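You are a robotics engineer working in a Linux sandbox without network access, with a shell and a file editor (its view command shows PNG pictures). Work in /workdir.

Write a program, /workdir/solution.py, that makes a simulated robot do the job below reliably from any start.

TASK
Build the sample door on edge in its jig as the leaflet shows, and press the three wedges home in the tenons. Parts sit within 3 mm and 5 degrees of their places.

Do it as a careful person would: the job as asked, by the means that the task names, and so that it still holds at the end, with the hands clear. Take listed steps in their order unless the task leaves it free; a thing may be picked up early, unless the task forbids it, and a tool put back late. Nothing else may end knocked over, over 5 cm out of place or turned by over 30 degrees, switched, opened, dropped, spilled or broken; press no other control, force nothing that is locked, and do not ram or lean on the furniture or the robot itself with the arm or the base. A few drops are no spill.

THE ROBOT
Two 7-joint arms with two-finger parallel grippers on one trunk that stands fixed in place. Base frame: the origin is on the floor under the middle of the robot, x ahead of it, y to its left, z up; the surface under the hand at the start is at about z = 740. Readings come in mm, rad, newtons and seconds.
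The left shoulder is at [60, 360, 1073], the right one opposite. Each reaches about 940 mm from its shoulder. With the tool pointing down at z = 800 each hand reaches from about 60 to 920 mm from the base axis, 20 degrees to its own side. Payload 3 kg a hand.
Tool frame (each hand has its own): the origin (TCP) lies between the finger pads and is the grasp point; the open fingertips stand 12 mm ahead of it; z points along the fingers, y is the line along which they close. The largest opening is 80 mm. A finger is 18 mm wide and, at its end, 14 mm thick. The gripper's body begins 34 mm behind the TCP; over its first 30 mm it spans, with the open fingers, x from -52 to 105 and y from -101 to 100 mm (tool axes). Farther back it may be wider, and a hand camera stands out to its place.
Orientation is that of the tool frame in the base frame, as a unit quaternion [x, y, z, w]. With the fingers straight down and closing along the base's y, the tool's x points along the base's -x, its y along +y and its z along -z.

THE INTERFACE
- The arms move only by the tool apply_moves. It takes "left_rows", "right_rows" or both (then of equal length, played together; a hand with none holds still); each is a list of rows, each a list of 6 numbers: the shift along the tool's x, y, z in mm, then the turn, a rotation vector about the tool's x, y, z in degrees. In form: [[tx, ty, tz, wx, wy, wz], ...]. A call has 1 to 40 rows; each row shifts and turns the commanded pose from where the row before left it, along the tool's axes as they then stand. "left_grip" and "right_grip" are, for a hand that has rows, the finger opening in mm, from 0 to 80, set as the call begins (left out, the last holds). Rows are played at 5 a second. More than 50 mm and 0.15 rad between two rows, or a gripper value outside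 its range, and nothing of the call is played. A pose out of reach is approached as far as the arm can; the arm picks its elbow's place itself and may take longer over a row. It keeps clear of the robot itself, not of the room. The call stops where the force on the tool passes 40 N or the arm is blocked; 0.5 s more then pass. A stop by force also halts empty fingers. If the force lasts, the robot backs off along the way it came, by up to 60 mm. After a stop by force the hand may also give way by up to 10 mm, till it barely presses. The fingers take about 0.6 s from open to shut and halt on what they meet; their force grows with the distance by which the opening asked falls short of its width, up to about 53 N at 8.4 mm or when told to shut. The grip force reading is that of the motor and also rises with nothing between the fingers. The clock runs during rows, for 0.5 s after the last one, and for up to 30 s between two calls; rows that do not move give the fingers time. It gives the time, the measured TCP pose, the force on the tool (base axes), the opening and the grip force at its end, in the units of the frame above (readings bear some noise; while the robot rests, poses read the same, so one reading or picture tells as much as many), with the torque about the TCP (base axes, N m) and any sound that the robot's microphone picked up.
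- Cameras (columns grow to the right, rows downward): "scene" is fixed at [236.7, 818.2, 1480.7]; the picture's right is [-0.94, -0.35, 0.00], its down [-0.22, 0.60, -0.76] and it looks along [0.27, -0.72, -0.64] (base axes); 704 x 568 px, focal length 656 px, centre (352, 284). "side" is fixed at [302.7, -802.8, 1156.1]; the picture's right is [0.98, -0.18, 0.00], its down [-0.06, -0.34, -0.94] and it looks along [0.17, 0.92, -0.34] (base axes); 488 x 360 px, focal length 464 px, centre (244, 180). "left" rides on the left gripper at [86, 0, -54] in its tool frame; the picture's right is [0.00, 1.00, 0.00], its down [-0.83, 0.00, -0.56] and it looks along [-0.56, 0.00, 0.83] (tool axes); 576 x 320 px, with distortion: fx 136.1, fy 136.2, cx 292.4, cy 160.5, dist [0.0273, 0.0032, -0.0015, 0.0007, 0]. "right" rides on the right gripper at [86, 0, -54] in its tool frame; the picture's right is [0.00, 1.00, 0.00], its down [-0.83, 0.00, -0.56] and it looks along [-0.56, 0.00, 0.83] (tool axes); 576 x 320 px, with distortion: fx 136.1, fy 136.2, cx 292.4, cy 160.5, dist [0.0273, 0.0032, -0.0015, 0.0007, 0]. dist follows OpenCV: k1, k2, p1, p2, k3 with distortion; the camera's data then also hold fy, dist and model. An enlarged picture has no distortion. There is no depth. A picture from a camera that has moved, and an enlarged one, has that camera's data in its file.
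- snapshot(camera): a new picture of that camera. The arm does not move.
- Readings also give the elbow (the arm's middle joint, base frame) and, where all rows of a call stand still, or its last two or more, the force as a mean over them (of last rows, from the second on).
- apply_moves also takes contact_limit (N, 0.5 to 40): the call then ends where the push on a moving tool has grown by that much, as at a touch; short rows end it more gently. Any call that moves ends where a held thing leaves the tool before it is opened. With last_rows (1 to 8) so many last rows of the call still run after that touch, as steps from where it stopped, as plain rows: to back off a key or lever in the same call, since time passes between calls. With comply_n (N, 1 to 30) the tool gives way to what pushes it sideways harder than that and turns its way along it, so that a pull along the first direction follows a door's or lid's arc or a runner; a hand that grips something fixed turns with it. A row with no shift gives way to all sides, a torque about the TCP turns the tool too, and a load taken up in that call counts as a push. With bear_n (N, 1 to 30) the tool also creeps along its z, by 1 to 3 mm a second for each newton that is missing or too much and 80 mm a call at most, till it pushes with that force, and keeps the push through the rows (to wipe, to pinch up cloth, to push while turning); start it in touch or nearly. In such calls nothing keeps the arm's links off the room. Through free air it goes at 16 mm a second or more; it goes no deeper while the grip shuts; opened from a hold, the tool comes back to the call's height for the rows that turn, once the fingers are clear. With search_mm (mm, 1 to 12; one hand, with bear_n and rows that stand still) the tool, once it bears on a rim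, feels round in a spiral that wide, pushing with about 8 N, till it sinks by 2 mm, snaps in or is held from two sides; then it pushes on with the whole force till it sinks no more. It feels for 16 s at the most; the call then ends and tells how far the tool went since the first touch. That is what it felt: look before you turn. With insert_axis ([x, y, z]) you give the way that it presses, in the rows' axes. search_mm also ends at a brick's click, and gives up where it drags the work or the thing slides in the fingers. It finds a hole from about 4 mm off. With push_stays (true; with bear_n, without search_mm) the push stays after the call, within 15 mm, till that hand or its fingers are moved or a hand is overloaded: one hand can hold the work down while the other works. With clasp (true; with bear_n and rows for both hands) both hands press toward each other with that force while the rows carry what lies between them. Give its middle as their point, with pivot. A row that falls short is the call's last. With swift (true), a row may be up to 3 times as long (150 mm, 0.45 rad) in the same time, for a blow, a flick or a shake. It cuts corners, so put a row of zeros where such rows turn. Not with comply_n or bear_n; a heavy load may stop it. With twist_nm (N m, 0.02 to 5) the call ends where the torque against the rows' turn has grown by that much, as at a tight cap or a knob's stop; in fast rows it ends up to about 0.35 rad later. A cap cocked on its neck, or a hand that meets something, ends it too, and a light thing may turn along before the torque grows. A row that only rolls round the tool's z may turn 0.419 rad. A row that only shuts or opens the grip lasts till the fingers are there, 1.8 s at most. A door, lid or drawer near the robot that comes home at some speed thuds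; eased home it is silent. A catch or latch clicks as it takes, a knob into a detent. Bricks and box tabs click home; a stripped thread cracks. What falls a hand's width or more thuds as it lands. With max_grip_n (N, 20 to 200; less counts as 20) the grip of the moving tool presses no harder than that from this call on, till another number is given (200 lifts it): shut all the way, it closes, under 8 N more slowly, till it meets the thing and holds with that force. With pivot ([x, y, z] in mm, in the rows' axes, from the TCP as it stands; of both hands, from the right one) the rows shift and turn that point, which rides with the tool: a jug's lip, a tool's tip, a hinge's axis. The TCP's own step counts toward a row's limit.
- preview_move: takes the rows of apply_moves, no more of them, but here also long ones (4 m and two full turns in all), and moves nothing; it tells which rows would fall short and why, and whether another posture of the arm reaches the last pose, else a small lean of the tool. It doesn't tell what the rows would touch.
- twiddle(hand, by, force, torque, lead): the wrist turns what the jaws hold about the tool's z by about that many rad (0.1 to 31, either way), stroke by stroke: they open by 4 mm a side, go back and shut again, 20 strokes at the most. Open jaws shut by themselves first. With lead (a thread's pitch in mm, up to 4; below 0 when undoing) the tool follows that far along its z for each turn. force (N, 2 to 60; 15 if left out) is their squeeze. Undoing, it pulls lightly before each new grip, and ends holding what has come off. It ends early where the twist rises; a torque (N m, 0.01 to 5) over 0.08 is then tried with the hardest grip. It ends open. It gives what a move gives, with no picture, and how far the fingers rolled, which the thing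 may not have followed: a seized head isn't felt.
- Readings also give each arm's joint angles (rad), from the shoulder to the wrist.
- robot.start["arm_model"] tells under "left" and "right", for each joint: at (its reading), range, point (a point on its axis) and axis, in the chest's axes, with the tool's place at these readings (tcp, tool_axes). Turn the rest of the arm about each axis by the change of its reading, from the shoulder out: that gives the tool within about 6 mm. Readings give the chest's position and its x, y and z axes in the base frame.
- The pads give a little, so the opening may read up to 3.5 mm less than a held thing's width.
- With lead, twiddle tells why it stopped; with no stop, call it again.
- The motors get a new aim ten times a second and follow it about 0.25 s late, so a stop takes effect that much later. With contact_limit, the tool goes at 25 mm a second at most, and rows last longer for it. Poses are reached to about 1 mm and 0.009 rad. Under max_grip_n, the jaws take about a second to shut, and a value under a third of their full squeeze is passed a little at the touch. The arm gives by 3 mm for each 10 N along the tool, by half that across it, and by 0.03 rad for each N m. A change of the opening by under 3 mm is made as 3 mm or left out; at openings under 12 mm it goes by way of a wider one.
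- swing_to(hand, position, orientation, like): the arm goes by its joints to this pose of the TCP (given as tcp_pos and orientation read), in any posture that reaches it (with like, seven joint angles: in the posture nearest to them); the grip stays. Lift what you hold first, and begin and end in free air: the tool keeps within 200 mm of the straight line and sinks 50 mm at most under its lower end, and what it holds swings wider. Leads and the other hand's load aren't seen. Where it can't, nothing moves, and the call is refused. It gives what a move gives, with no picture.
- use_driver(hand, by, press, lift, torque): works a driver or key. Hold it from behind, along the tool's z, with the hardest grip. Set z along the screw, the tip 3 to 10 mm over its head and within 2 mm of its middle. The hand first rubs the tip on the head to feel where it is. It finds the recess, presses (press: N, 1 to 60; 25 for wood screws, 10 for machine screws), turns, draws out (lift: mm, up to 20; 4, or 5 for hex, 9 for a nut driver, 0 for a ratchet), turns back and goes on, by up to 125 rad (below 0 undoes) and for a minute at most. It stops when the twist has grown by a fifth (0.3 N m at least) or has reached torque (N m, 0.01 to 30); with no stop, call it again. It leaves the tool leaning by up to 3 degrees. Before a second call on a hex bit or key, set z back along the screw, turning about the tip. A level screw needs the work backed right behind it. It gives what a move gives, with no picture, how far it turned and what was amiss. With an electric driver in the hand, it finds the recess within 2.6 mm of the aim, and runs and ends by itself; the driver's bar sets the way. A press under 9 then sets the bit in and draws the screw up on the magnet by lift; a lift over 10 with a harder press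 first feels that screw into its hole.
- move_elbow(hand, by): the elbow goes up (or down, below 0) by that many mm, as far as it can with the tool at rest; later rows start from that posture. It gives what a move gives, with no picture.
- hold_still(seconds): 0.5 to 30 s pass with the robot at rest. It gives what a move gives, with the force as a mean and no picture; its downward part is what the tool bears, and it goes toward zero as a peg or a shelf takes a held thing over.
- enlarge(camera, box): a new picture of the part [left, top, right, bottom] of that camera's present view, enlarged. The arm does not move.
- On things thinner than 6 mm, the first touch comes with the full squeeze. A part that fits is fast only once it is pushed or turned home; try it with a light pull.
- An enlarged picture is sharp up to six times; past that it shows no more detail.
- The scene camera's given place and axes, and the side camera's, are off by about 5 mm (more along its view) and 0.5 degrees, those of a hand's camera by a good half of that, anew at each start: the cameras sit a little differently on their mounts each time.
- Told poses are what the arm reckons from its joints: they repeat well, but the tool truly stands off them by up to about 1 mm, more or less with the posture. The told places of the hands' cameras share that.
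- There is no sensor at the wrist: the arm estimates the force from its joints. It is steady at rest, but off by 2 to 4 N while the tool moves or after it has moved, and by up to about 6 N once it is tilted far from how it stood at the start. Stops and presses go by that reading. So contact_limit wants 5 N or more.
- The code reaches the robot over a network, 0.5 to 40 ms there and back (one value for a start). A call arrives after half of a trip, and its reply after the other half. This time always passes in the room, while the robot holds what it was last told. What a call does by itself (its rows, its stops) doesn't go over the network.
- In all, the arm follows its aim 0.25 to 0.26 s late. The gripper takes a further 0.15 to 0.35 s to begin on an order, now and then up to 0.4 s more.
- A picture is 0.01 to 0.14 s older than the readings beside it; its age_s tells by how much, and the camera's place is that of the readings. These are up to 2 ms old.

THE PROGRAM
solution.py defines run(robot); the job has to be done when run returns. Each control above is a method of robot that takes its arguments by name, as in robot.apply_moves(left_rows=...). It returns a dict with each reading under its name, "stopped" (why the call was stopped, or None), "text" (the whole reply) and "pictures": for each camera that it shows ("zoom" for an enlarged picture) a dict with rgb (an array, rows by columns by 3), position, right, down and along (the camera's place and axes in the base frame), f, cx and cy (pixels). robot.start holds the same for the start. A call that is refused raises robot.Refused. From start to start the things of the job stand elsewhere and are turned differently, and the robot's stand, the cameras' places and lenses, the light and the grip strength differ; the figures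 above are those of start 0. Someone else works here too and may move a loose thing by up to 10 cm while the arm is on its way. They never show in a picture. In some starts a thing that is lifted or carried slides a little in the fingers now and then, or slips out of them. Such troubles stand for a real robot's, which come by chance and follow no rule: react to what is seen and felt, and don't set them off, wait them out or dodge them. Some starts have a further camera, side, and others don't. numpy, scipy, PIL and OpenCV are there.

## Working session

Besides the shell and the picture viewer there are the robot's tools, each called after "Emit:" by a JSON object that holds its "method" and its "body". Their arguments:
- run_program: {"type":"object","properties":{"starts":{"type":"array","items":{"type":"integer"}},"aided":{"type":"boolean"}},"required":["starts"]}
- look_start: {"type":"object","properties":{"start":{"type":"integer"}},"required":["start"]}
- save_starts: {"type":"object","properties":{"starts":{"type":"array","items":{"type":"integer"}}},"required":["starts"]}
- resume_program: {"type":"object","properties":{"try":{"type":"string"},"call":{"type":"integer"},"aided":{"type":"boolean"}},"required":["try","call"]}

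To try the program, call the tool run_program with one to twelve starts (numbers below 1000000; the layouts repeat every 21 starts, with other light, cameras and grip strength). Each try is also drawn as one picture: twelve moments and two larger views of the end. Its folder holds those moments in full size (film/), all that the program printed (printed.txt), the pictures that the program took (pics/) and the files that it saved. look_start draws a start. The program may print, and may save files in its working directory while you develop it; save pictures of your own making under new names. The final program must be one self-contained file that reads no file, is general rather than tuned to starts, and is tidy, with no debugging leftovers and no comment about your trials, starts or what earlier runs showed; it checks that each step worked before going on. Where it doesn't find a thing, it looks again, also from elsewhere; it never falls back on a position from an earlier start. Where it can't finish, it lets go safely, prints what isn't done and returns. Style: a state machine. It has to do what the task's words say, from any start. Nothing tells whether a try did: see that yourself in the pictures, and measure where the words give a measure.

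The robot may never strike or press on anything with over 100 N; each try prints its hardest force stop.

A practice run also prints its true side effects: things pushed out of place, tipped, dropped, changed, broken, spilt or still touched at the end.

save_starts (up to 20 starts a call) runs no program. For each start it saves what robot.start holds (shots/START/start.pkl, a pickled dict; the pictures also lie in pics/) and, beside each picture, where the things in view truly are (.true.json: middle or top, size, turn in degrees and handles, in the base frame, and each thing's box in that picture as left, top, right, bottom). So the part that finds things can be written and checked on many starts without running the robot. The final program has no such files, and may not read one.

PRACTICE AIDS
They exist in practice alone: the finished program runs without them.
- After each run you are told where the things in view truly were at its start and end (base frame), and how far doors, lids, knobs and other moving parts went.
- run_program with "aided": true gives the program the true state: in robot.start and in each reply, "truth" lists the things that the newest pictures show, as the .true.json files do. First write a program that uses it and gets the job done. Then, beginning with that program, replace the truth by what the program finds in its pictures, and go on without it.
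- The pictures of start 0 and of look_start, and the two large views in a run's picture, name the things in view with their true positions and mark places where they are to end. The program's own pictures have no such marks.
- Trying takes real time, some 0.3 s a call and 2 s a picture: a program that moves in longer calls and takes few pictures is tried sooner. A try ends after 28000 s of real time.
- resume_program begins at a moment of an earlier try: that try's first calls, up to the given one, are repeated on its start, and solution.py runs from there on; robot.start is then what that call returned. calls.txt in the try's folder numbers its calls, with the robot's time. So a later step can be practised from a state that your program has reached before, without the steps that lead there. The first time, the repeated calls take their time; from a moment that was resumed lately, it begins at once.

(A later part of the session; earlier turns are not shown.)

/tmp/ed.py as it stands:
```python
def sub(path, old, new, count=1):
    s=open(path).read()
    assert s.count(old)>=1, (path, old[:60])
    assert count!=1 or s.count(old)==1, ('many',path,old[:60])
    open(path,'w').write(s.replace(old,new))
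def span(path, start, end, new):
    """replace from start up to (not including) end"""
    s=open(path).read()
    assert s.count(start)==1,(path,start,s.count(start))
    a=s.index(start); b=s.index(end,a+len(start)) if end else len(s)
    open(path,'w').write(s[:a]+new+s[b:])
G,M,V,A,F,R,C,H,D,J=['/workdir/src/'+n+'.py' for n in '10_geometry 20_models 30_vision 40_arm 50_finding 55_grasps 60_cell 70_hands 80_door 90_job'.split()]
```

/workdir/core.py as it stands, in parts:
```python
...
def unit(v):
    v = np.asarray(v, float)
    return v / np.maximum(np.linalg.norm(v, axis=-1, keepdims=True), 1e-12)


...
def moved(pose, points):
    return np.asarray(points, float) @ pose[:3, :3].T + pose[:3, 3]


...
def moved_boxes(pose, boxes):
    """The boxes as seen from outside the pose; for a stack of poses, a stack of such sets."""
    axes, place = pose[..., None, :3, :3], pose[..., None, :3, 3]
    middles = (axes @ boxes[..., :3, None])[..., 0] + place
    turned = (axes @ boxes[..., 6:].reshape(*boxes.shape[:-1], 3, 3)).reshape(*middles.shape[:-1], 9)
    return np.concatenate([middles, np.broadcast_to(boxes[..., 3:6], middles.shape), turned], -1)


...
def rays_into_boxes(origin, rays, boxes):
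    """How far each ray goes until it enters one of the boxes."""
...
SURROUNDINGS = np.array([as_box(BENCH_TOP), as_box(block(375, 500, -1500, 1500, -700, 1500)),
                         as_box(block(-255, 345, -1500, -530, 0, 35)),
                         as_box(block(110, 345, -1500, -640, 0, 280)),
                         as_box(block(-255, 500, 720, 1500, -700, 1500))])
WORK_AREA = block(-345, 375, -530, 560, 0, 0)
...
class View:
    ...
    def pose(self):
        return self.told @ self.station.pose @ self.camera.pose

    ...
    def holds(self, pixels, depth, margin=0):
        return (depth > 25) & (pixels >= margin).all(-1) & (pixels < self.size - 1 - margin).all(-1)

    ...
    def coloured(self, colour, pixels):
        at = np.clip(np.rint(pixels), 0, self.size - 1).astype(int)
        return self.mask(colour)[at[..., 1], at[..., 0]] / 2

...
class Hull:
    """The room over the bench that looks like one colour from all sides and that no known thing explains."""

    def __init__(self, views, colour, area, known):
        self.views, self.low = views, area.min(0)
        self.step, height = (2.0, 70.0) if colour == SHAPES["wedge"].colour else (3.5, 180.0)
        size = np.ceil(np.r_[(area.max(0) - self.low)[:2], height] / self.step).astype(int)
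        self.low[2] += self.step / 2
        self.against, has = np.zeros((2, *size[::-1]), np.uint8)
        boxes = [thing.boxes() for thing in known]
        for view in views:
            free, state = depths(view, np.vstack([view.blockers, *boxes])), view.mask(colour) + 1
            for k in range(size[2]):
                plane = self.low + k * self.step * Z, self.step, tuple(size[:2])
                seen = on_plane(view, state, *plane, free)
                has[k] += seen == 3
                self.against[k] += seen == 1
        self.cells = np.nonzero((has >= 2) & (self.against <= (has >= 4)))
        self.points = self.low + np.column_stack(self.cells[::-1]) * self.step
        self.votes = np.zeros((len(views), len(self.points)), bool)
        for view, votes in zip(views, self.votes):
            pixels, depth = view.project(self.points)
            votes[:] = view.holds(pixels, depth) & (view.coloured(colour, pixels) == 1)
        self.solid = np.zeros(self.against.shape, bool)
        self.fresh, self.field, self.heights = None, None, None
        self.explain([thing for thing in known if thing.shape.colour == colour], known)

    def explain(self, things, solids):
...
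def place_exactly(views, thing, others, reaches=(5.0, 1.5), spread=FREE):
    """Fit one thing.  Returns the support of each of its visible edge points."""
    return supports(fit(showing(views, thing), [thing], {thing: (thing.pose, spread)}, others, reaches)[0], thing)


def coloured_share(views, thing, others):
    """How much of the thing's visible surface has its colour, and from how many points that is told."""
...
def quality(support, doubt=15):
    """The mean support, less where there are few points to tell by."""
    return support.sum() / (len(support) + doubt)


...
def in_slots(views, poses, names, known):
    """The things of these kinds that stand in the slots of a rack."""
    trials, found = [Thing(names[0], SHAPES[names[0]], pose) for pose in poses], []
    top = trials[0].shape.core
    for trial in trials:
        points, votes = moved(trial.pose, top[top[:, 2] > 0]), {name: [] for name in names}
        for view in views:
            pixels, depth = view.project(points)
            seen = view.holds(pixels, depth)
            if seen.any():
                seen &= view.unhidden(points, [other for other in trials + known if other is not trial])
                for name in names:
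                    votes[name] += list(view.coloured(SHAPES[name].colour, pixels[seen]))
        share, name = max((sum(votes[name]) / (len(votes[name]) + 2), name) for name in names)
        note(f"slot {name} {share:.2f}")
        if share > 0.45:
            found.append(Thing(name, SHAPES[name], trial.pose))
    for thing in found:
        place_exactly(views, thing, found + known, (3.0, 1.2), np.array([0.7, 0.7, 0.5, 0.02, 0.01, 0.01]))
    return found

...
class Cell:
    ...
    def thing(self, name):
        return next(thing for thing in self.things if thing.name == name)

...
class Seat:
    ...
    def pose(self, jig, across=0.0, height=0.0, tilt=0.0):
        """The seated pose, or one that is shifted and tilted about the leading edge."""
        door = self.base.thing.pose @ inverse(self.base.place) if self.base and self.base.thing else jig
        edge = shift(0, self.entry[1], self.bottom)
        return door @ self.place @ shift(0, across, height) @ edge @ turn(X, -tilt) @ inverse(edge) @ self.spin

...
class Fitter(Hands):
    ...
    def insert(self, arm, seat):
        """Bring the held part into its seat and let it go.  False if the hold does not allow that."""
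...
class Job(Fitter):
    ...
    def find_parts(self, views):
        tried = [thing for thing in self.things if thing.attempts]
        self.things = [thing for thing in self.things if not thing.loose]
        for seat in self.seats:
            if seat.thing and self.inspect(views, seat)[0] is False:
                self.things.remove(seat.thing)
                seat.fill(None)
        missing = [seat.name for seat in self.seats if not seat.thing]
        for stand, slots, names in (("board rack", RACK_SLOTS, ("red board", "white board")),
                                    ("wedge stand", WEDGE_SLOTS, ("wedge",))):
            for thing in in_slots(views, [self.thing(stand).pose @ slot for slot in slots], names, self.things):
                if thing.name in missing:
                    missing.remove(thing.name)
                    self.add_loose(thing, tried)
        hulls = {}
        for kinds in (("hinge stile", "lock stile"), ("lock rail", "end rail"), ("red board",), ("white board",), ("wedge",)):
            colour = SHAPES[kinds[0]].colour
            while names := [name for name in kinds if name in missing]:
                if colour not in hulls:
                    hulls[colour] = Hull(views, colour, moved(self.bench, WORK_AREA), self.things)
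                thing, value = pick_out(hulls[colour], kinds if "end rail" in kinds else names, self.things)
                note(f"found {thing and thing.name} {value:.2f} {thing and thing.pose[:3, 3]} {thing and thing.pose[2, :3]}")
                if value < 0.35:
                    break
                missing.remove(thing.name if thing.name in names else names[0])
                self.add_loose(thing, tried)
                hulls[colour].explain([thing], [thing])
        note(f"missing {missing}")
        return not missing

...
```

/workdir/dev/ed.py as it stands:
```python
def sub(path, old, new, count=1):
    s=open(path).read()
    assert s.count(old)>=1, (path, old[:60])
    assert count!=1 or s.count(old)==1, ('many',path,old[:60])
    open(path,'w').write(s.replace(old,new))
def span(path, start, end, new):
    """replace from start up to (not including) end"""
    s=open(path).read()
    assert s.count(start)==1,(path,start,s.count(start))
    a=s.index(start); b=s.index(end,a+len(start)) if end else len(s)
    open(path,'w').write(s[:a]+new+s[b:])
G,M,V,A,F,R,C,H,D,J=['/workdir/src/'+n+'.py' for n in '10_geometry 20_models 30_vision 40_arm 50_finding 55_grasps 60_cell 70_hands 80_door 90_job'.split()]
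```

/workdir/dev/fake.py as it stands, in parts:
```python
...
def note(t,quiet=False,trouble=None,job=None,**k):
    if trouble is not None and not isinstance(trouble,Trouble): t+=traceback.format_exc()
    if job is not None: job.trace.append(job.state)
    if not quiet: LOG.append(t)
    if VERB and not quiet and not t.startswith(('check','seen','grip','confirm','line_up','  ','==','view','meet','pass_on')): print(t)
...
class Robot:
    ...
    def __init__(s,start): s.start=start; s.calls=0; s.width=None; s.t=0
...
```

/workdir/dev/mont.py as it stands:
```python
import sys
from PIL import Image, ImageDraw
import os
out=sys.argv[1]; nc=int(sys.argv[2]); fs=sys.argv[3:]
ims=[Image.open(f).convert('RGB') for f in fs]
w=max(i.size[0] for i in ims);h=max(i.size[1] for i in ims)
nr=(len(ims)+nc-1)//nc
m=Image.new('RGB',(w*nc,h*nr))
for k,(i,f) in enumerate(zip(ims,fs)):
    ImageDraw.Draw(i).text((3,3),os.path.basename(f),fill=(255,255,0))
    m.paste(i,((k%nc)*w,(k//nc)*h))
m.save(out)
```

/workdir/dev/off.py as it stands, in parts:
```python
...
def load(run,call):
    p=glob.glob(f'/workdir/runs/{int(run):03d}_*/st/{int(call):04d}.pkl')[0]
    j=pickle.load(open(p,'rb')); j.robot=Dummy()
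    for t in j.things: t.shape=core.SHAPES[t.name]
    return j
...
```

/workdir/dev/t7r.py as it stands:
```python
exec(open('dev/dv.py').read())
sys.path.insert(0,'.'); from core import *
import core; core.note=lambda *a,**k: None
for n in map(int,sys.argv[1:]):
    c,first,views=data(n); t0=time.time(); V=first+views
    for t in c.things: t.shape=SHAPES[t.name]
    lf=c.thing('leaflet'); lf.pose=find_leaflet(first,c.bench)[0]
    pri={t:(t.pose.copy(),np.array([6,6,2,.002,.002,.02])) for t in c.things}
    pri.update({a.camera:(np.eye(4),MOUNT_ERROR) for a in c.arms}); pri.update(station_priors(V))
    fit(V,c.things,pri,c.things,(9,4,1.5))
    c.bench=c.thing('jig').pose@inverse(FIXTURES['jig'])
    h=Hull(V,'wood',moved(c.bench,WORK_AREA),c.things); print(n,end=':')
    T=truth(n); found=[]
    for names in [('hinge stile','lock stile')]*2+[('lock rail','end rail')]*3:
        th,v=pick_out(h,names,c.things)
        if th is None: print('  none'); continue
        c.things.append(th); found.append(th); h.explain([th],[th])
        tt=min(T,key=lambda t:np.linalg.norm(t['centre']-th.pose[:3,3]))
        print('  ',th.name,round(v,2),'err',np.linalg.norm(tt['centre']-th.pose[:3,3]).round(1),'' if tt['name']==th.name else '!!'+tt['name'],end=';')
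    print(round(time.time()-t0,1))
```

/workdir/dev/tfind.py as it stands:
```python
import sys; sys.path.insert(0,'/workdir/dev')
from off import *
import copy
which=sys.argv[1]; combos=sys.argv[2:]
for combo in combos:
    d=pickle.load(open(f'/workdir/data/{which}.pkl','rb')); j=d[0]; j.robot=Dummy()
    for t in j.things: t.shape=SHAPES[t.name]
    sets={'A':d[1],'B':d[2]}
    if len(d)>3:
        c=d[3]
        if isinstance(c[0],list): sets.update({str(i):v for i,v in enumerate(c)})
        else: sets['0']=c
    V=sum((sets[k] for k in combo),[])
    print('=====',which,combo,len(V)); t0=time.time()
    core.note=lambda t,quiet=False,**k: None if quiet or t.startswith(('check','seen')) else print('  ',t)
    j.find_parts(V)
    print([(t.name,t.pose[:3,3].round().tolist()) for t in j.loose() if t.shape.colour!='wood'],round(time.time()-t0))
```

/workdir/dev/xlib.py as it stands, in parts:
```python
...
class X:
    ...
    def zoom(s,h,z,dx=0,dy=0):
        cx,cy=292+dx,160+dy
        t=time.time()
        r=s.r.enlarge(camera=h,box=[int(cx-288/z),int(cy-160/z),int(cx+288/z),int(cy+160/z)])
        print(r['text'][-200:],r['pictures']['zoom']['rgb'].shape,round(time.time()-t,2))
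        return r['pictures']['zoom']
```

View /tmp/a.png

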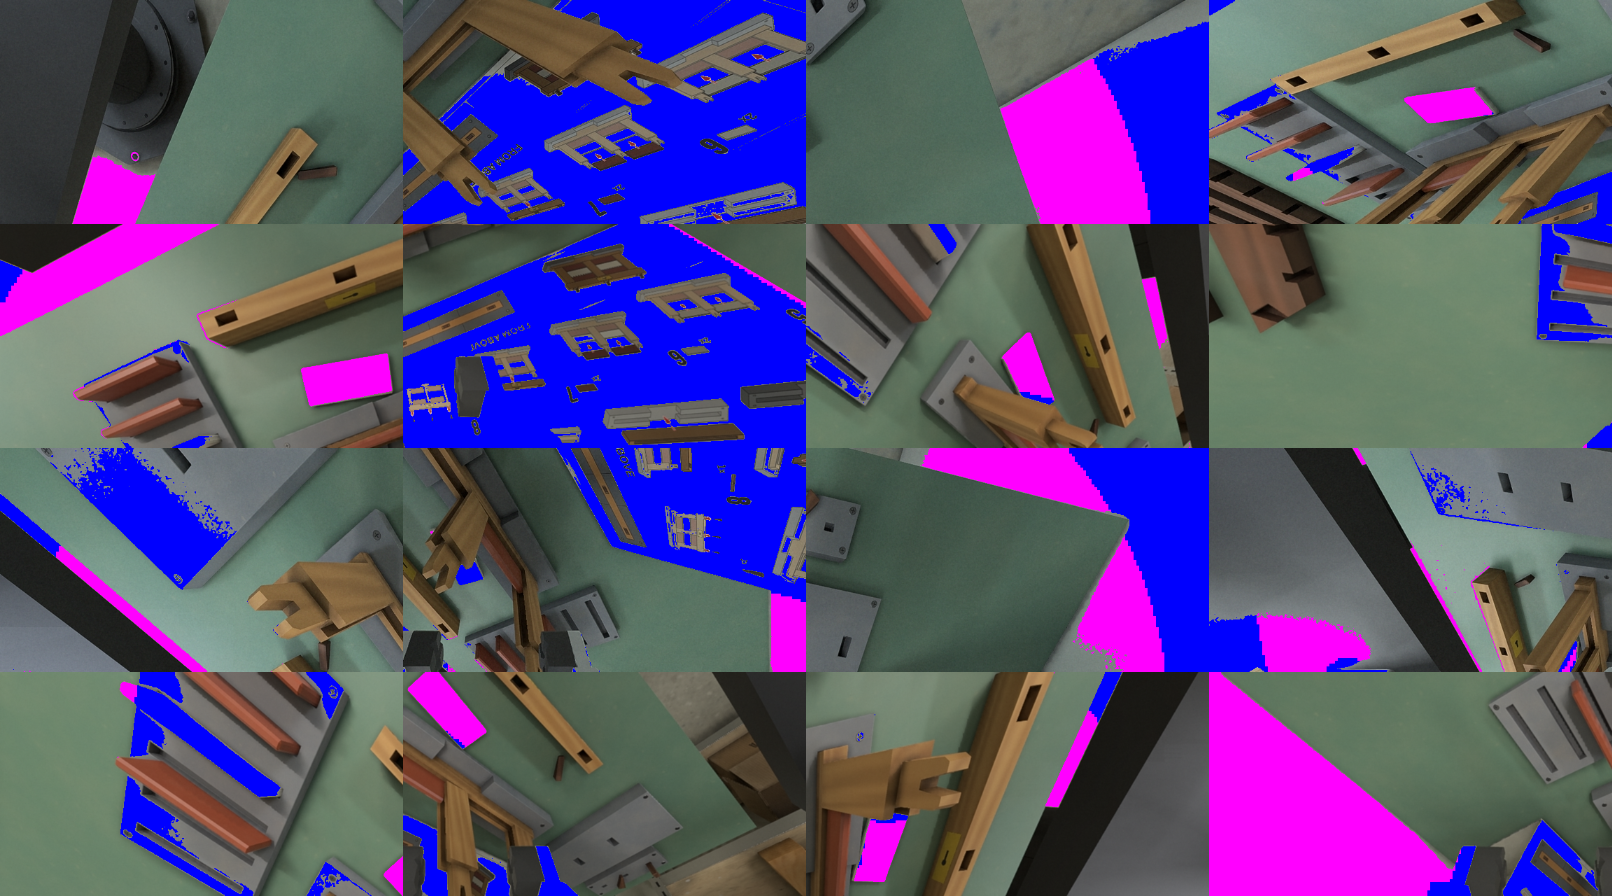

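View /tmp/b.png

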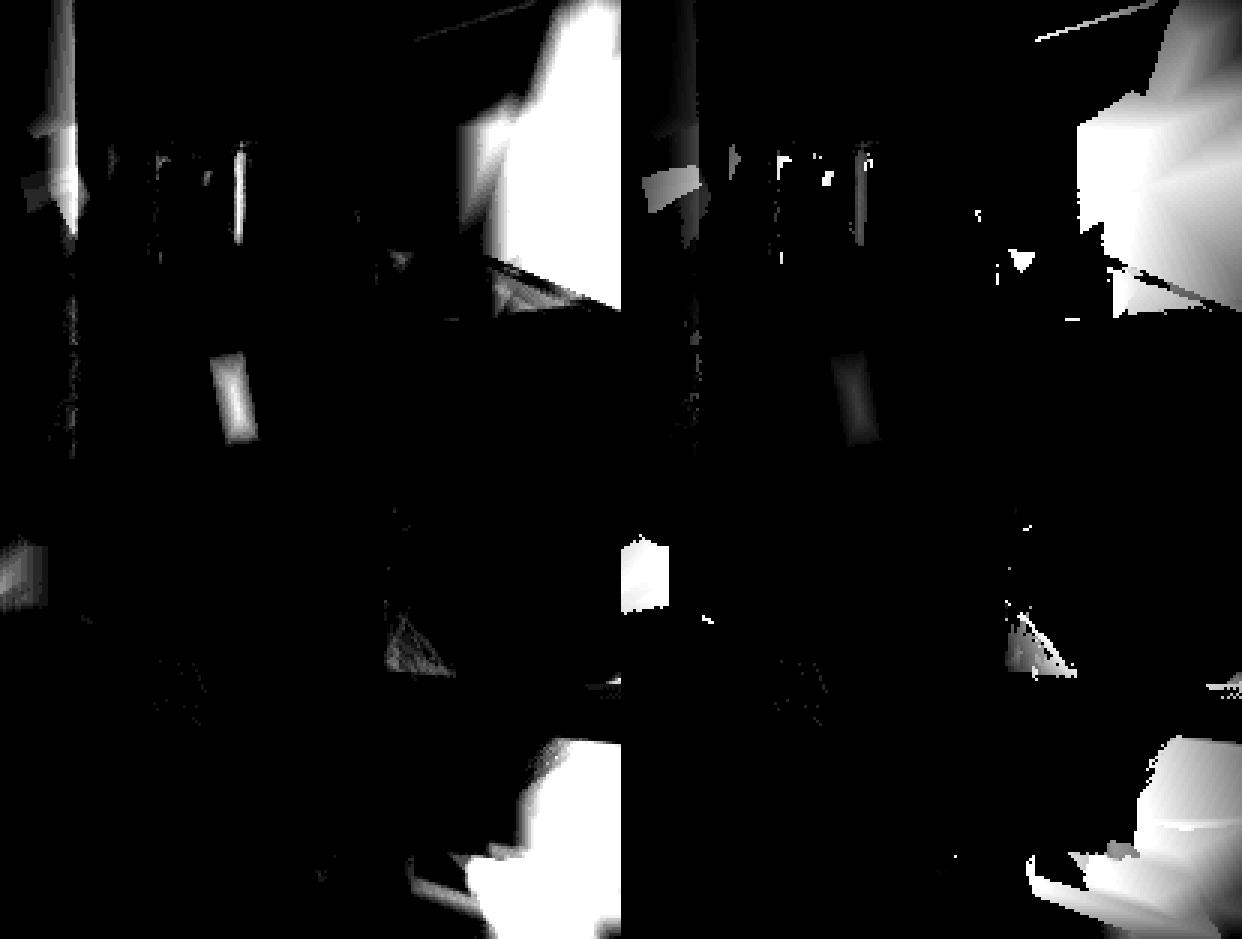

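```bash
cd /workdir && grep -h "confirm" runs/02[3-9]*/log.txt runs/03*/log.txt | sed 's/.*confirm //; s/ moved.*//' | awk '{k=$1" "$2; if($1=="wedge")k="wedge"; a[k]=a[k]" "$NF} END{for(k in a)print k":"a[k]}'; grep -h "pass_on" runs/02[3-9]*/log.txt runs/03*/log.txt | sed 's/.*pass_on q //; s/ moved.*//' | tr '\n' ' '; echo; grep -h "\] grip" runs/02[3-9]*/log.txt runs/03*/log.txt | sed 's/.*grip //; s/ opening.*//' | awk '{k=$1" "$2; if($1=="wedge")k="wedge"; a[k]=a[k]" "$NF} END{for(k in a)print k":"a[k]}'
```

```text
wedge: 0.59 0.61 0.62 0.63 0.64 0.63 0.62 0.57 0.50 0.62 0.61 0.49 0.62 0.63 0.45 0.61 0.60 0.35 0.32 0.36 -0.00 0.19 0.16 -0.01 0.24 -0.00 0.37 0.60 0.60 0.38 0.71 0.71 0.73 0.83 0.78 0.68 0.78 0.02 0.79 -0.00 0.70
lock stile: 0.85 0.82 0.84 0.78 0.85 0.84 0.83 0.81 0.84 0.88
lock rail: 0.83 0.81 0.83 0.79 0.74 0.86 0.71 0.83 0.82 0.79 0.80 0.75 0.75 0.78 0.83 0.74 0.87 0.87 0.85 0.74 0.91 0.90
white board: 0.78 0.72 0.75 0.76 0.62 0.61 0.76 0.79 0.71 0.60 0.71 0.78 0.67 0.53 0.77 0.75 0.73 0.73 0.20 0.20 0.66 0.74 0.67 0.78 0.80 0.71 0.62 0.74 0.69 -0.00
end rail: 0.84 0.82 0.86 0.86 0.83 0.84 0.84 0.84 0.78 0.88 0.85 0.85 0.79 0.79 0.88 0.77 0.89 0.30 0.80 0.72 0.87 0.76 0.87 0.78 0.81 0.87 0.67 0.81 0.85 0.04 0.82 0.87 0.81 0.77 0.84 0.80 0.84 0.80 0.86 0.76
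red board: 0.81 0.73 0.73 0.79 0.72 0.76 0.77 0.75 0.76 0.77 0.76 0.72 0.73 0.65 0.71 0.71 0.72 0.83 0.80 0.84 0.84 0.70 0.74 0.72 0.73 0.77 0.73 0.77 0.78 0.65 0.67 0.61 0.63 0.71 0.75 0.76 0.76 0.69 0.71 0.72 0.72 0.75 0.08 0.82 0.81 0.09 0.10 0.10 0.11 0.10 0.28
hinge stile: 0.81 0.86 0.88 0.85 0.81 0.84 0.86 0.84 0.86 0.84 0.85
0.78 0.85 0.78 0.81 0.80 0.78 0.74 0.83 0.24 0.71 0.77 0.78 0.74 0.83 0.80 0.82 0.77 0.80 0.74 0.84 0.71 0.67 0.44 0.54 0.30 0.74 0.76 0.79 0.81 0.86 0.84 0.75 0.74 0.83 0.65 0.25 0.14 0.08 0.08 0.06 0.11 0.16 0.11 0.11 0.11 0.19 0.24 0.13 0.30 0.13 0.83 0.81 0.86 0.85 0.69 0.72 
wedge: 0.80 0.75 0.82 0.78 0.76 0.82 0.76 0.75 0.79 0.82 0.77 0.81 0.76 0.82 0.76 0.82 0.79 0.80 0.65 0.77 0.70 0.82 0.69 0.81 0.79 0.76 0.77 0.83 0.77 0.83 0.81 0.79 0.70 0.83 0.81 0.82 0.78 0.80 0.59 0.79 0.59 0.63 0.65 0.75 0.81 0.84 0.78 0.77 0.74 0.78 0.77 0.82 0.80 0.83 0.79 0.81 0.83 0.78 0.73 0.77 0.79 0.75 0.73 0.77
lock stile: 0.77 0.80 0.82 0.80 0.79 0.79 0.80 0.81 0.79 0.77 0.78 0.77 0.73 0.76 0.75 0.74 0.75 0.83 0.82
lock rail: 0.85 0.84 0.79 0.87 0.83 0.79 0.79 0.74 0.82 0.78 0.80 0.76 0.76 0.69 0.86 0.75 0.80 0.82 0.69 0.81 0.78 0.76 0.78 0.78 0.75 0.78 0.78 0.82 0.82 0.79 0.76 0.86 0.73 0.78 0.82 0.82
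white board: 0.63 0.70 0.61 0.58 0.69 0.66 0.66 0.67 0.61 0.67 0.63 0.68 0.66 0.68 0.70 0.67 0.64 0.62 0.55 0.62 0.63 0.66 0.64 0.64 0.61 0.63 0.60 0.59 0.67 0.66 0.64 0.67 0.65 0.68 0.72 0.71 0.59 0.56 0.62 0.62 0.62 0.62 0.64 0.64 0.66 0.66 0.66 0.73 0.66 0.59 0.63 0.58 0.63 0.64 0.67 0.64 0.63 0.71
end rail: 0.81 0.84 0.77 0.86 0.86 0.80 0.81 0.77 0.80 0.87 0.73 0.76 0.80 0.85 0.78 0.81 0.81 0.81 0.79 0.78 0.82 0.75 0.75 0.73 0.74 0.81 0.83 0.73 0.77 0.87 0.76 0.83 0.88 0.84 0.82 0.84 0.84 0.75 0.76 0.78 0.70 0.71 0.78 0.76 0.70 0.80 0.77 0.83 0.76 0.74 0.78 0.82 0.79 0.80 0.81 0.81 0.73 0.78 0.72 0.80 0.78 0.80 0.71 0.80 0.81 0.69 0.81 0.82 0.78 0.71 0.77
red board: 0.70 0.62 0.65 0.69 0.72 0.68 0.68 0.65 0.70 0.67 0.72 0.66 0.70 0.69 0.62 0.66 0.62 0.68 0.72 0.68 0.67 0.67 0.69 0.68 0.75 0.72 0.77 0.72 0.73 0.72 0.72 0.70 0.66 0.71 0.73 0.70 0.66 0.68 0.67 0.67 0.67 0.66 0.69 0.67 0.64 0.67 0.65 0.65 0.69 0.61 0.66 0.60 0.67 0.67 0.64 0.68 0.71 0.64 0.69 0.64 0.64 0.62 0.64 0.69 0.67 0.65 0.62 0.64 0.67 0.64 0.70 0.63 0.66 0.75 0.70 0.63 0.73 0.71 0.51 0.60 0.65
hinge stile: 0.74 0.74 0.81 0.77 0.77 0.81 0.78 0.75 0.71 0.71 0.72 0.75 0.77 0.78 0.75 0.79 0.80 0.76 0.77 0.73 0.71 0.75 0.76 0.72 0.74
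```

```bash
cd /workdir && cat dev/dv.py | head -30; python - <<'E'
import sys; sys.path.insert(0,'dev')
from ed import *
sub(F,'''    def __init__(self, views, colour, area, known):
        self.views, self.low = views, area.min(0)
''','''    def __init__(self, views, colour, bench, known):
        area, furniture = moved(bench, WORK_AREA), moved_boxes(bench, SURROUNDINGS)
        self.views, self.low = views, area.min(0)
''')
sub(F,'''            votes[:] = view.holds(pixels, depth) & (view.coloured(colour, pixels) == 1)
''','''            votes[:] = view.holds(pixels, depth) & (view.coloured(colour, pixels) == 1)
            if colour != "wood":    # small parts count against the bench's top alone, as the room has their colours
                sight = view.pose[:3, 3], unit(self.points[votes] - view.pose[:3, 3])
                votes[votes] = rays_into_boxes(*sight, furniture[:1]) < rays_into_boxes(*sight, furniture[1:])
''')
sub(J,'Hull(views, colour, moved(self.bench, WORK_AREA), self.things)','Hull(views, colour, self.bench, self.things)')
sub(F,'''        place_exactly(views, thing, found + known, (3.0, 1.2), np.array([0.7, 0.7, 0.5, 0.02, 0.01, 0.01]))
''','''        support = place_exactly(views, thing, found + known, (3.0, 1.2), np.array([0.7, 0.7, 0.5, 0.02, 0.01, 0.01]))
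        note(f"slot fit {thing.name} {thing.pose[:3, 3]} {quality(support):.2f} {len(support)} {coloured_share(views, thing, [o for o in found + known if o is not thing])}")
''')
E
sed -i 's/moved(c.bench,WORK_AREA)/c.bench/' dev/t7r.py; grep -n "Hull(" dev/fake.py; ./build.sh; OMP_NUM_THREADS=1 python dev/tfind.py sc31 A AB A3 | grep -v "slot [rw]" & OMP_NUM_THREADS=1 python dev/tfind.py lb30a A AB A0 | grep -v "slot [rw]" > /tmp/o2; wait; cat /tmp/o2
```

```text
import glob,json,os,sys,time,pickle
import numpy as np,cv2
np.set_printoptions(precision=2,suppress=True,linewidth=200)
def load(f):
    p=json.load(open(f.replace('.png','.json'))); p['rgb']=cv2.imread(f)[...,::-1].copy(); return p
def overlay(view,tracks,s=1):
    im=cv2.resize(view.rgb,None,fx=s,fy=s,interpolation=cv2.INTER_CUBIC)
    for t in tracks:
        if t.view is view:
            uv=(view.project(moved(t.thing.pose,t.points))[0]+.5)*s-.5; su=t.support()
            for p,q in zip(uv,su):
                x,y=np.rint(p).astype(int); im[max(y-(s>1),0):y+1,max(x-1,0):x+1]=(0,255,255) if q>.4 else (255,0,255)
    return im
def grid(ims,out,nc=3):
    w=max(i.shape[1] for i in ims);h=max(i.shape[0] for i in ims)
    ims=[np.pad(i,((0,h-i.shape[0]),(0,w-i.shape[1]),(0,0))) for i in ims]
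    while len(ims)%nc: ims.append(ims[0]*0)
    cv2.imwrite(out,np.vstack([np.hstack(ims[i:i+nc]) for i in range(0,len(ims),nc)])[...,::-1])
def truth(n):
    out={}
    for f in glob.glob(f'/workdir/shots/{n%21}/pics/*.true.json'):
        for t in json.load(open(f))['things']: out[(t['name'],tuple(t['centre']))]=t
    return list(out.values())
def data(n):
    d=pickle.load(open(f'/workdir/data/s{n}.pkl','rb')); return d['cell'],d['first'],d['views']
def topmap(c,extra=(),title='',s=0.55):
    from core import moved,block,BENCH_TOP
    W,H=int(1000*s),int(700*s); im=np.full((H,W,3),30,np.uint8); o=c.bench[:3,3]
    def px(p): return np.rint(np.c_[(520-(p[:,1]-o[1]))*s,(360-(p[:,0]-o[0]))*s]).astype(np.int32)
    def poly(p,col,fill=True):
===== sc31 A 24
   slot fit red board [ 349.43 -380.4   766.99] 0.50 502 (np.float64(0.9641255605381166), 223)
   slot fit red board [ 393.58 -380.55  767.02] 0.50 553 (np.float64(0.9397590361445783), 249)
   slot fit white board [ 437.54 -381.34  766.59] 0.45 588 (np.float64(0.8395522388059702), 268)
   slot fit red board [ 481.87 -381.84  765.83] 0.09 555 (np.float64(0.4672131147540984), 244)
   slot fit wedge [418.89 324.99 762.74] 0.65 69 (np.float64(1.0), 52)
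   found lock stile 0.66 [ 345.84 -110.2   757.76] [-0.    0.01  1.  ]
   found white board 0.42 [ 431.17 -147.3   745.33] [ 0.02 -1.   -0.03]
   found wedge 0.58 [394.15  32.2  743.99] [-0.99 -0.    0.15]
   found wedge 0.37 [635.98  57.49 798.93] [ 0.57 -0.82 -0.08]
   missing []
[('red board', [349.0, -380.0, 767.0]), ('red board', [394.0, -381.0, 767.0]), ('white board', [438.0, -381.0, 767.0]), ('red board', [482.0, -382.0, 766.0]), ('wedge', [419.0, 325.0, 763.0]), ('white board', [431.0, -147.0, 745.0]), ('wedge', [394.0, 32.0, 744.0]), ('wedge', [636.0, 57.0, 799.0])] 14
===== sc31 AB 48
   slot fit red board [ 349.57 -379.99  766.82] 0.46 746 (np.float64(0.9753846153846154), 325)
   slot fit red board [ 393.79 -379.97  767.23] 0.49 868 (np.float64(0.961139896373057), 386)
   slot fit white board [ 437.75 -380.88  766.94] 0.41 870 (np.float64(0.8740157480314961), 381)
   slot fit red board [ 481.84 -382.09  765.8 ] 0.11 892 (np.float64(0.38095238095238093), 399)
   slot fit wedge [418.5  325.25 763.09] 0.62 203 (np.float64(0.9777777777777777), 135)
   found lock stile 0.66 [ 346.21 -110.09  757.86] [0. 0. 1.]
   found white board 0.43 [ 431.5  -147.38  745.51] [-0.02 -1.    0.03]
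   found wedge 0.57 [480.88 329.09 760.51] [-0.09 -1.   -0.  ]
   found wedge 0.58 [394.18  32.39 744.1 ] [-0.99  0.01  0.15]
   missing []
[('red board', [350.0, -380.0, 767.0]), ('red board', [394.0, -380.0, 767.0]), ('white board', [438.0, -381.0, 767.0]), ('red board', [482.0, -382.0, 766.0]), ('wedge', [418.0, 325.0, 763.0]), ('white board', [431.0, -147.0, 746.0]), ('wedge', [481.0, 329.0, 761.0]), ('wedge', [394.0, 32.0, 744.0])] 20
===== sc31 A3 34
   slot fit red board [ 349.43 -380.4   766.99] 0.50 502 (np.float64(0.9641255605381166), 223)
   slot fit red board [ 393.58 -380.55  767.02] 0.50 553 (np.float64(0.9397590361445783), 249)
   slot fit white board [ 437.54 -381.34  766.59] 0.45 588 (np.float64(0.8395522388059702), 268)
   slot fit red board [ 481.87 -381.84  765.83] 0.09 555 (np.float64(0.4672131147540984), 244)
   slot fit wedge [418.87 325.12 763.11] 0.67 172 (np.float64(0.9924812030075187), 133)
   found lock stile 0.66 [ 345.84 -110.2   757.76] [-0.    0.01  1.  ]
   found white board 0.42 [ 431.17 -147.3   745.33] [ 0.02 -1.   -0.03]
   found wedge 0.66 [481.28 329.26 760.52] [ 0.   -1.   -0.02]
   found wedge 0.58 [394.15  32.2  743.99] [-0.99 -0.    0.15]
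   missing []
[('red board', [349.0, -380.0, 767.0]), ('red board', [394.0, -381.0, 767.0]), ('white board', [438.0, -381.0, 767.0]), ('red board', [482.0, -382.0, 766.0]), ('wedge', [419.0, 325.0, 763.0]), ('white board', [431.0, -147.0, 745.0]), ('wedge', [481.0, 329.0, 761.0]), ('wedge', [394.0, 32.0, 744.0])] 14
===== lb30a A 24
   slot fit red board [ 350.71 -329.93  767.81] 0.51 808 (np.float64(0.9373219373219374), 351)
   slot fit red board [ 394.76 -329.54  767.84] 0.43 794 (np.float64(0.8318840579710145), 345)
   slot fit white board [ 438.54 -330.38  767.77] 0.48 617 (np.float64(0.7571428571428571), 280)
   slot fit wedge [417.79 376.45 763.13] 0.48 114 (np.float64(0.975), 80)
   slot fit wedge [466.01 376.33 763.2 ] 0.51 145 (np.float64(0.9795918367346939), 98)
   slot fit wedge [513.95 376.24 763.36] 0.55 203 (np.float64(0.983739837398374), 123)
   found lock stile 0.66 [297.69 -84.09 759.06] [-0.  0.  1.]
   found white board 0.47 [ 557.52 -309.59  761.49] [ 0.   -1.    0.02]
   missing []
[('red board', [351.0, -330.0, 768.0]), ('red board', [395.0, -330.0, 768.0]), ('white board', [439.0, -330.0, 768.0]), ('wedge', [418.0, 376.0, 763.0]), ('wedge', [466.0, 376.0, 763.0]), ('wedge', [514.0, 376.0, 763.0]), ('white board', [558.0, -310.0, 761.0])] 7
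===== lb30a AB 48
   slot fit red board [ 350.48 -330.07  767.54] 0.48 1137 (np.float64(0.9540918163672655), 501)
   slot fit red board [ 394.46 -330.29  767.66] 0.43 1160 (np.float64(0.8617234468937875), 499)
   slot fit white board [ 438.47 -330.57  767.5 ] 0.48 895 (np.float64(0.7645569620253164), 395)
   slot fit wedge [417.61 375.58 763.6 ] 0.50 232 (np.float64(0.9627329192546584), 161)
   slot fit wedge [466.09 375.52 763.48] 0.51 241 (np.float64(0.9454022988505747), 174)
   slot fit wedge [514.03 375.67 763.55] 0.55 323 (np.float64(0.9688995215311005), 209)
   found lock stile 0.61 [297.64 -84.1  759.15] [0. 0. 1.]
   found white board 0.49 [ 557.48 -309.5   761.49] [ 0.   -1.   -0.02]
   missing []
[('red board', [350.0, -330.0, 768.0]), ('red board', [394.0, -330.0, 768.0]), ('white board', [438.0, -331.0, 767.0]), ('wedge', [418.0, 376.0, 764.0]), ('wedge', [466.0, 376.0, 763.0]), ('wedge', [514.0, 376.0, 764.0]), ('white board', [557.0, -309.0, 761.0])] 13
===== lb30a A0 36
   slot fit red board [ 350.7  -329.87  767.82] 0.51 839 (np.float64(0.9368131868131868), 364)
   slot fit red board [ 394.71 -329.46  767.89] 0.45 880 (np.float64(0.8316831683168316), 404)
   slot fit white board [ 438.48 -330.58  768.67] 0.51 982 (np.float64(0.6963123644251626), 461)
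   slot fit white board [ 570.35 -330.99  765.59] 0.04 1131 (np.float64(0.6982071713147411), 502)
   slot fit wedge [417.79 376.45 763.13] 0.48 114 (np.float64(0.975), 80)
   slot fit wedge [466.01 376.33 763.2 ] 0.51 145 (np.float64(0.9795918367346939), 98)
   slot fit wedge [513.95 376.24 763.36] 0.55 203 (np.float64(0.983739837398374), 123)
   found lock stile 0.66 [297.69 -84.09 759.06] [-0.  0.  1.]
   missing []
[('red board', [351.0, -330.0, 768.0]), ('red board', [395.0, -329.0, 768.0]), ('white board', [438.0, -331.0, 769.0]), ('white board', [570.0, -331.0, 766.0]), ('wedge', [418.0, 376.0, 763.0]), ('wedge', [466.0, 376.0, 763.0]), ('wedge', [514.0, 376.0, 763.0])] 6
```

```bash
cd /workdir && for d in runs/02[3-9]*/ runs/032*/; do grep -h "\] grip" $d/log.txt | sed 's/ [0-9]*s r[0-9]* c[0-9]*\]/]/; s/  */ /g; s/\[ /[/g' | awk -v d=$d '{s=$0; sub(/.*change \[/,"",s); sub(/\].*/,"",s); n=split(s,a," "); m=0; for(i=1;i<=6;i++){v=a[i]<0?-a[i]:a[i]; if(v>m)m=v}; if(m>3)print d,$0}'; done | cut -c6-; cat dev/gripset.py
```

```text
023_start5/ [304] grip end rail q 0.78 opening 21.1 change [0.08 -0.09 -0.04 -0.03 -3.12 -0.08] #ov/030
023_start5/ [595] grip red board q 0.68 opening 8.2 change [-0.19 -0.01 3.45 0.18 2.4 -0.16] #ov/074
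029_start24/ [596] grip wedge q 0.59 opening 7.3 change [8.34 -0.03 -5.5 -0.03 0.42 0.01] #ov/091
029_start24/ [622] grip wedge q 0.59 opening 7.3 change [-5.69 0. 9.04 -0. 5.32 0. ] #ov/095
029_start24/ [626] grip wedge q 0.63 opening 7.3 change [5.34 -0. -4.67 -0.01 7.23 0. ] #ov/096
029_start24/ [638] grip wedge q 0.65 opening 6.9 change [-5.21 -0.38 7.78 0.06 0.89 -0.14] #ov/099
029_start27/ [78] grip hinge stile q 0.76 opening 21.9 change [0.36 0.02 -0.37 -0.15 3.1 -0. ] #ov/006
029_start27/ [503] grip wedge q 0.74 opening 8.1 change [-0.89 0. -1.21 0.02 -6.81 0.01] #ov/085
032_start30/ [290] grip red board q 0.62 opening 7.8 change [0.69 -0.26 8.18 0.15 6.44 -0.15] #ov/038
032_start30/ [614] grip white board q 0.68 opening 8.1 change [-0.26 -0.74 -5.35 -0.46 5.29 0.15] #ov/053
032_start30/ [645] grip white board q 0.59 opening 42.2 change [8.74 -0.42 1.33 -0.13 1.22 -0.63] #ov/060
032_start30/ [652] grip white board q 0.56 opening 42.2 change [-10.05 0.22 -0.36 -0.01 2.73 0.79] #ov/062
032_start30/ [996] grip white board q 0.66 opening 42.2 change [3.78 -0.94 -2.23 0.12 -0.08 0.06] #ov/086
032_start30/ [1002] grip white board q 0.59 opening 42.2 change [-3.69 0.86 2.17 0.02 -0.05 -0.01] #ov/088
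032_start30/ [1011] grip white board q 0.63 opening 41.8 change [3.61 -0.81 -2.13 0.06 0.07 -0.05] #ov/090
032_start30/ [1018] grip white board q 0.58 opening 41.8 change [-3.62 0.84 2.14 0.04 -0.12 0.02] #ov/092
032_start31/ [255] grip end rail q 0.78 opening 21.8 change [-0.37 -0.57 0.38 -0.61 3.26 0.51] #ov/034
032_start31/ [703] grip red board q 0.51 opening 9.0 change [9.72 -0.93 -12.85 -0.27 0.44 0.42] #ov/076
032_start31/ [709] grip red board q 0.60 opening 9.0 change [4.71 0.01 -1.29 0.02 0.15 0.02] #ov/077
# builds data/grips.pkl: in-hand views of run 018 with the grips
import sys,re,os; sys.path.insert(0,'/workdir/dev')
from off import *
out=[]
for d in ('018_start0','018_start5','018_start13'):
    R=f'/workdir/runs/{d}'
    calls=[l.split() for l in open(R+'/calls.txt') if l[0].isdigit()]
    en=[int(c[0]) for c in calls if c[-1]=='enlarge']; z=dict(zip(en,sorted(glob.glob(R+'/pics/*zoom.json'))))
    st={int(os.path.basename(p)[:4]):p for p in sorted(glob.glob(R+'/st/*.pkl'),reverse=True)}
    def ld(c):
        j=pickle.load(open(st[c],'rb'))
        for t in j.things: t.shape=core.SHAPES[t.name]
        return j
    for l in open(R+'/log.txt'):
        m=re.match(r'\[(\d+) .*\] grip (.*) q (\S+) .* opening (\S+) ',l)
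        if not m: continue
        n=int(m[1]); name=m[2]
        if name=='wedge' and n not in (425,429,560,564,585,590,599): continue
        if name=='wedge':
            c=max(c for c in (414,549,576) if c<n); st[c]=R+f'/st/{c:04d}fetch.pkl'; j=ld(c); arm=j.task.arm; grip=inverse(j.task.grasp.holds); th=j.task.thing
        else:
            c=max(c for c in st if c<=n); j=ld(c); arm=next((a for a in j.arms if a.held),None)
            if arm is None: print('skip',d,n); continue
            grip=arm.grip; th=arm.held
        views=[]; k=n
        while k in z:
            p=json.load(open(z[k])); p['rgb']=cv2.imread(z[k][:-4]+'png')[...,::-1].copy(); views.append(p); k-=1
        v=View(views[0],arm.camera,Posed(),None); tool=v.told@inverse(arm.mount)
        bl=np.delete(moved_boxes(tool,hand_boxes(float(m[4])+1)),[11,12],0)
        out.append(dict(tag=f'{d[4:]}:{n}',name=name,pics=views,camera=arm.camera,blockers=bl,tool=tool,grip=grip,q=float(m[3]),opening=float(m[4])))
pickle.dump(out,open('/workdir/data/grips.pkl','wb')); print(len(out))grep: runs/024_start0//log.txt: No such file or directory
grep: runs/025_start0//log.txt: No such file or directory
grep: runs/026_start0//log.txt: No such file or directory
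grep: runs/027_start0//log.txt: No such file or directory
grep: runs/028_start0//log.txt: No such file or directory
```

```bash
cd /workdir && python dev/mont.py /tmp/a.png 2 runs/032_start30/ov/{060,062,086,088}.jpg; python -c "
import cv2; im=cv2.imread('/tmp/a.png'); print(im.shape)"
```

```text
(640, 2304, 3)
```

View /tmp/a.png

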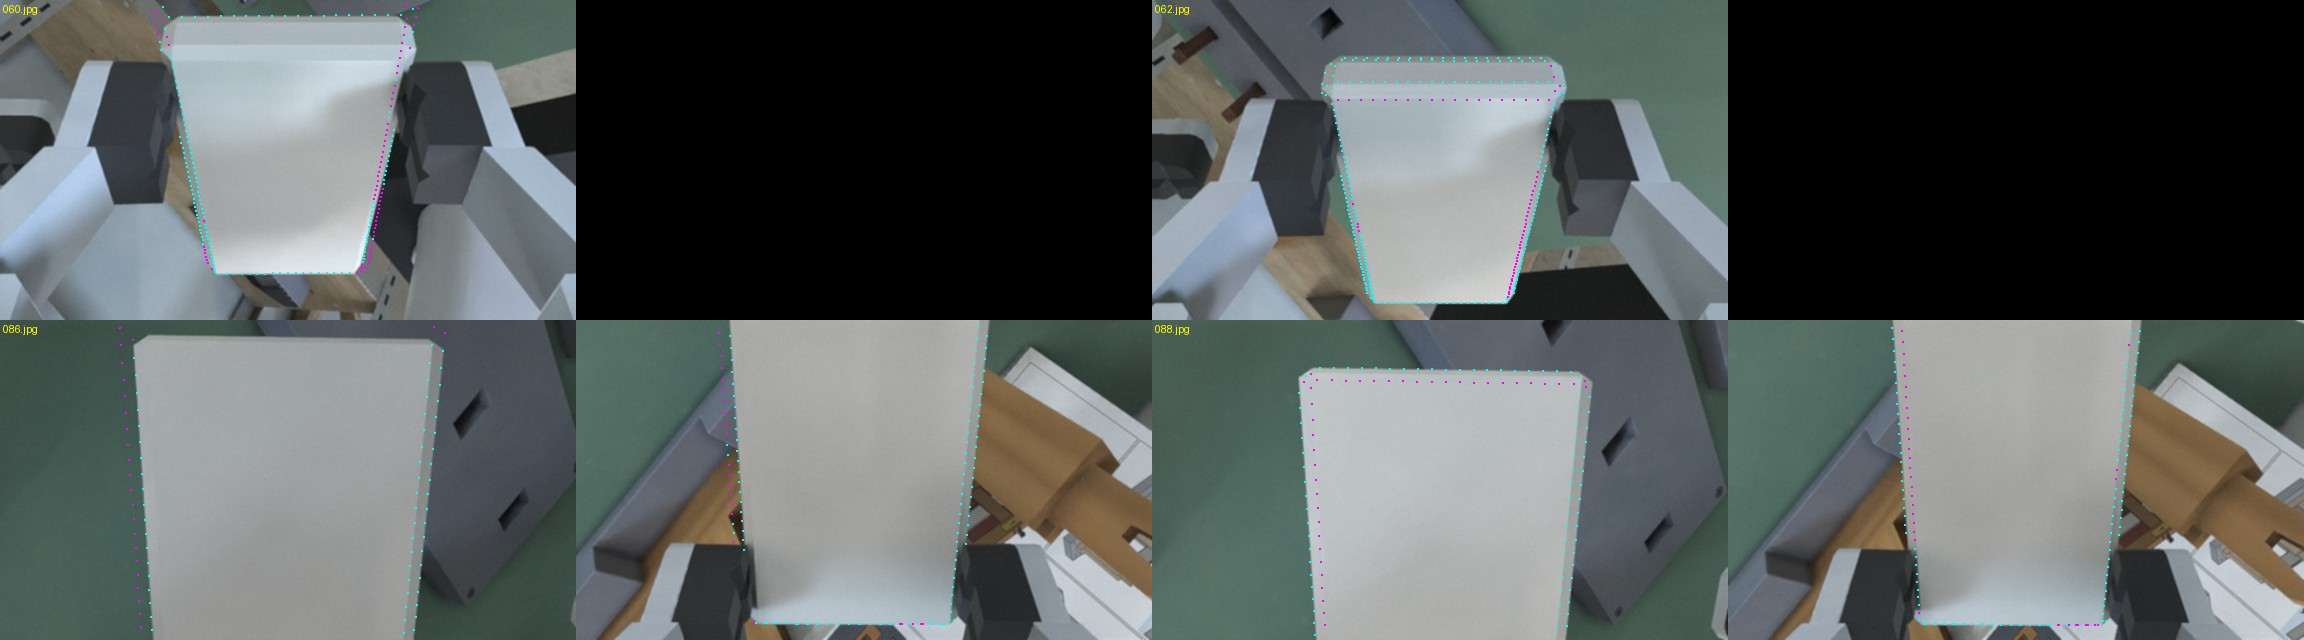

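```bash
cd /workdir && cat > dev/gripset2.py <<'E'
# adds in-hand views of later runs to data/grips2.pkl ; (run, call of pictures, call after which the true grip is in a state)
import sys,re,os; sys.path.insert(0,'/workdir/dev')
from off import *
out=[]
def add(d,n,m=None):
    R=f'/workdir/runs/{d}'
    calls=[l.split() for l in open(R+'/calls.txt') if l[0].isdigit()]
    en=[int(c[0]) for c in calls if c[-1]=='enlarge']; z=dict(zip(en,sorted(glob.glob(R+'/pics/*zoom.json'))))
    st={int(os.path.basename(p)[:4]):p for p in sorted(glob.glob(R+'/st/*.pkl'),reverse=True)}
    c=min(c for c in st if c>=(m or n))
    if c-(m or n)>0: return
    j=pickle.load(open(st[c],'rb')); arm=next((a for a in j.arms if a.held),None)
    if arm is None: return
    views=[]; k=n
    while k in z:
        p=json.load(open(z[k])); p['rgb']=cv2.imread(z[k][:-4]+'png')[...,::-1].copy(); views.append(p); k-=1
    p=views[0]; ax=np.column_stack([p['right'],p['down'],p['along']])
    tool=arm.tool
    if m: 
        # camera of an enlarged picture is turned; take the tool from the state at n
        j2=pickle.load(open(st[min(c for c in st if c>=n)],'rb')); tool=next(a for a in j2.arms if a.name==arm.name).tool
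    out.append(dict(tag=f'{d[9:]}:{n}',name=arm.held.name,pics=views,camera=arm.camera,tool=tool,grip=arm.grip,opening=arm.opening,mount=arm.mount))
for n,m in ((645,652),(652,None),(996,1002),(1002,None),(1011,1018),(1018,None),(290,None),(614,None)): add('032_start30',n,m)
print([e['tag'] for e in out])
for d in ('029_start22','029_start27','032_start28'):
    for l in open(f'/workdir/runs/{d}/log.txt'):
        m=re.match(r'\[(\d+) .*\] grip (.*) q (\S+) ',l)
        if m: add(d,int(m[1]))
pickle.dump(out,open('/workdir/data/grips2.pkl','wb')); print(len(out))
E
OMP_NUM_THREADS=1 python dev/gripset2.py; cat runs/032_start30/pics/$(ls runs/032_start30/pics | grep zoom.json | head -1)
```

```text
['30:645', '30:652', '30:996', '30:1002', '30:1011', '30:1018', '30:290', '30:614']
64
{"position": [372.6, 229.1, 1170.3], "right": [-0.0031, 1.0, 0.0016], "down": [0.6536, 0.0008, 0.7568], "along": [0.7568, 0.0033, -0.6536], "f": 323.0, "cx": 630.7, "cy": 363.4, "age_s": 0.041}
```

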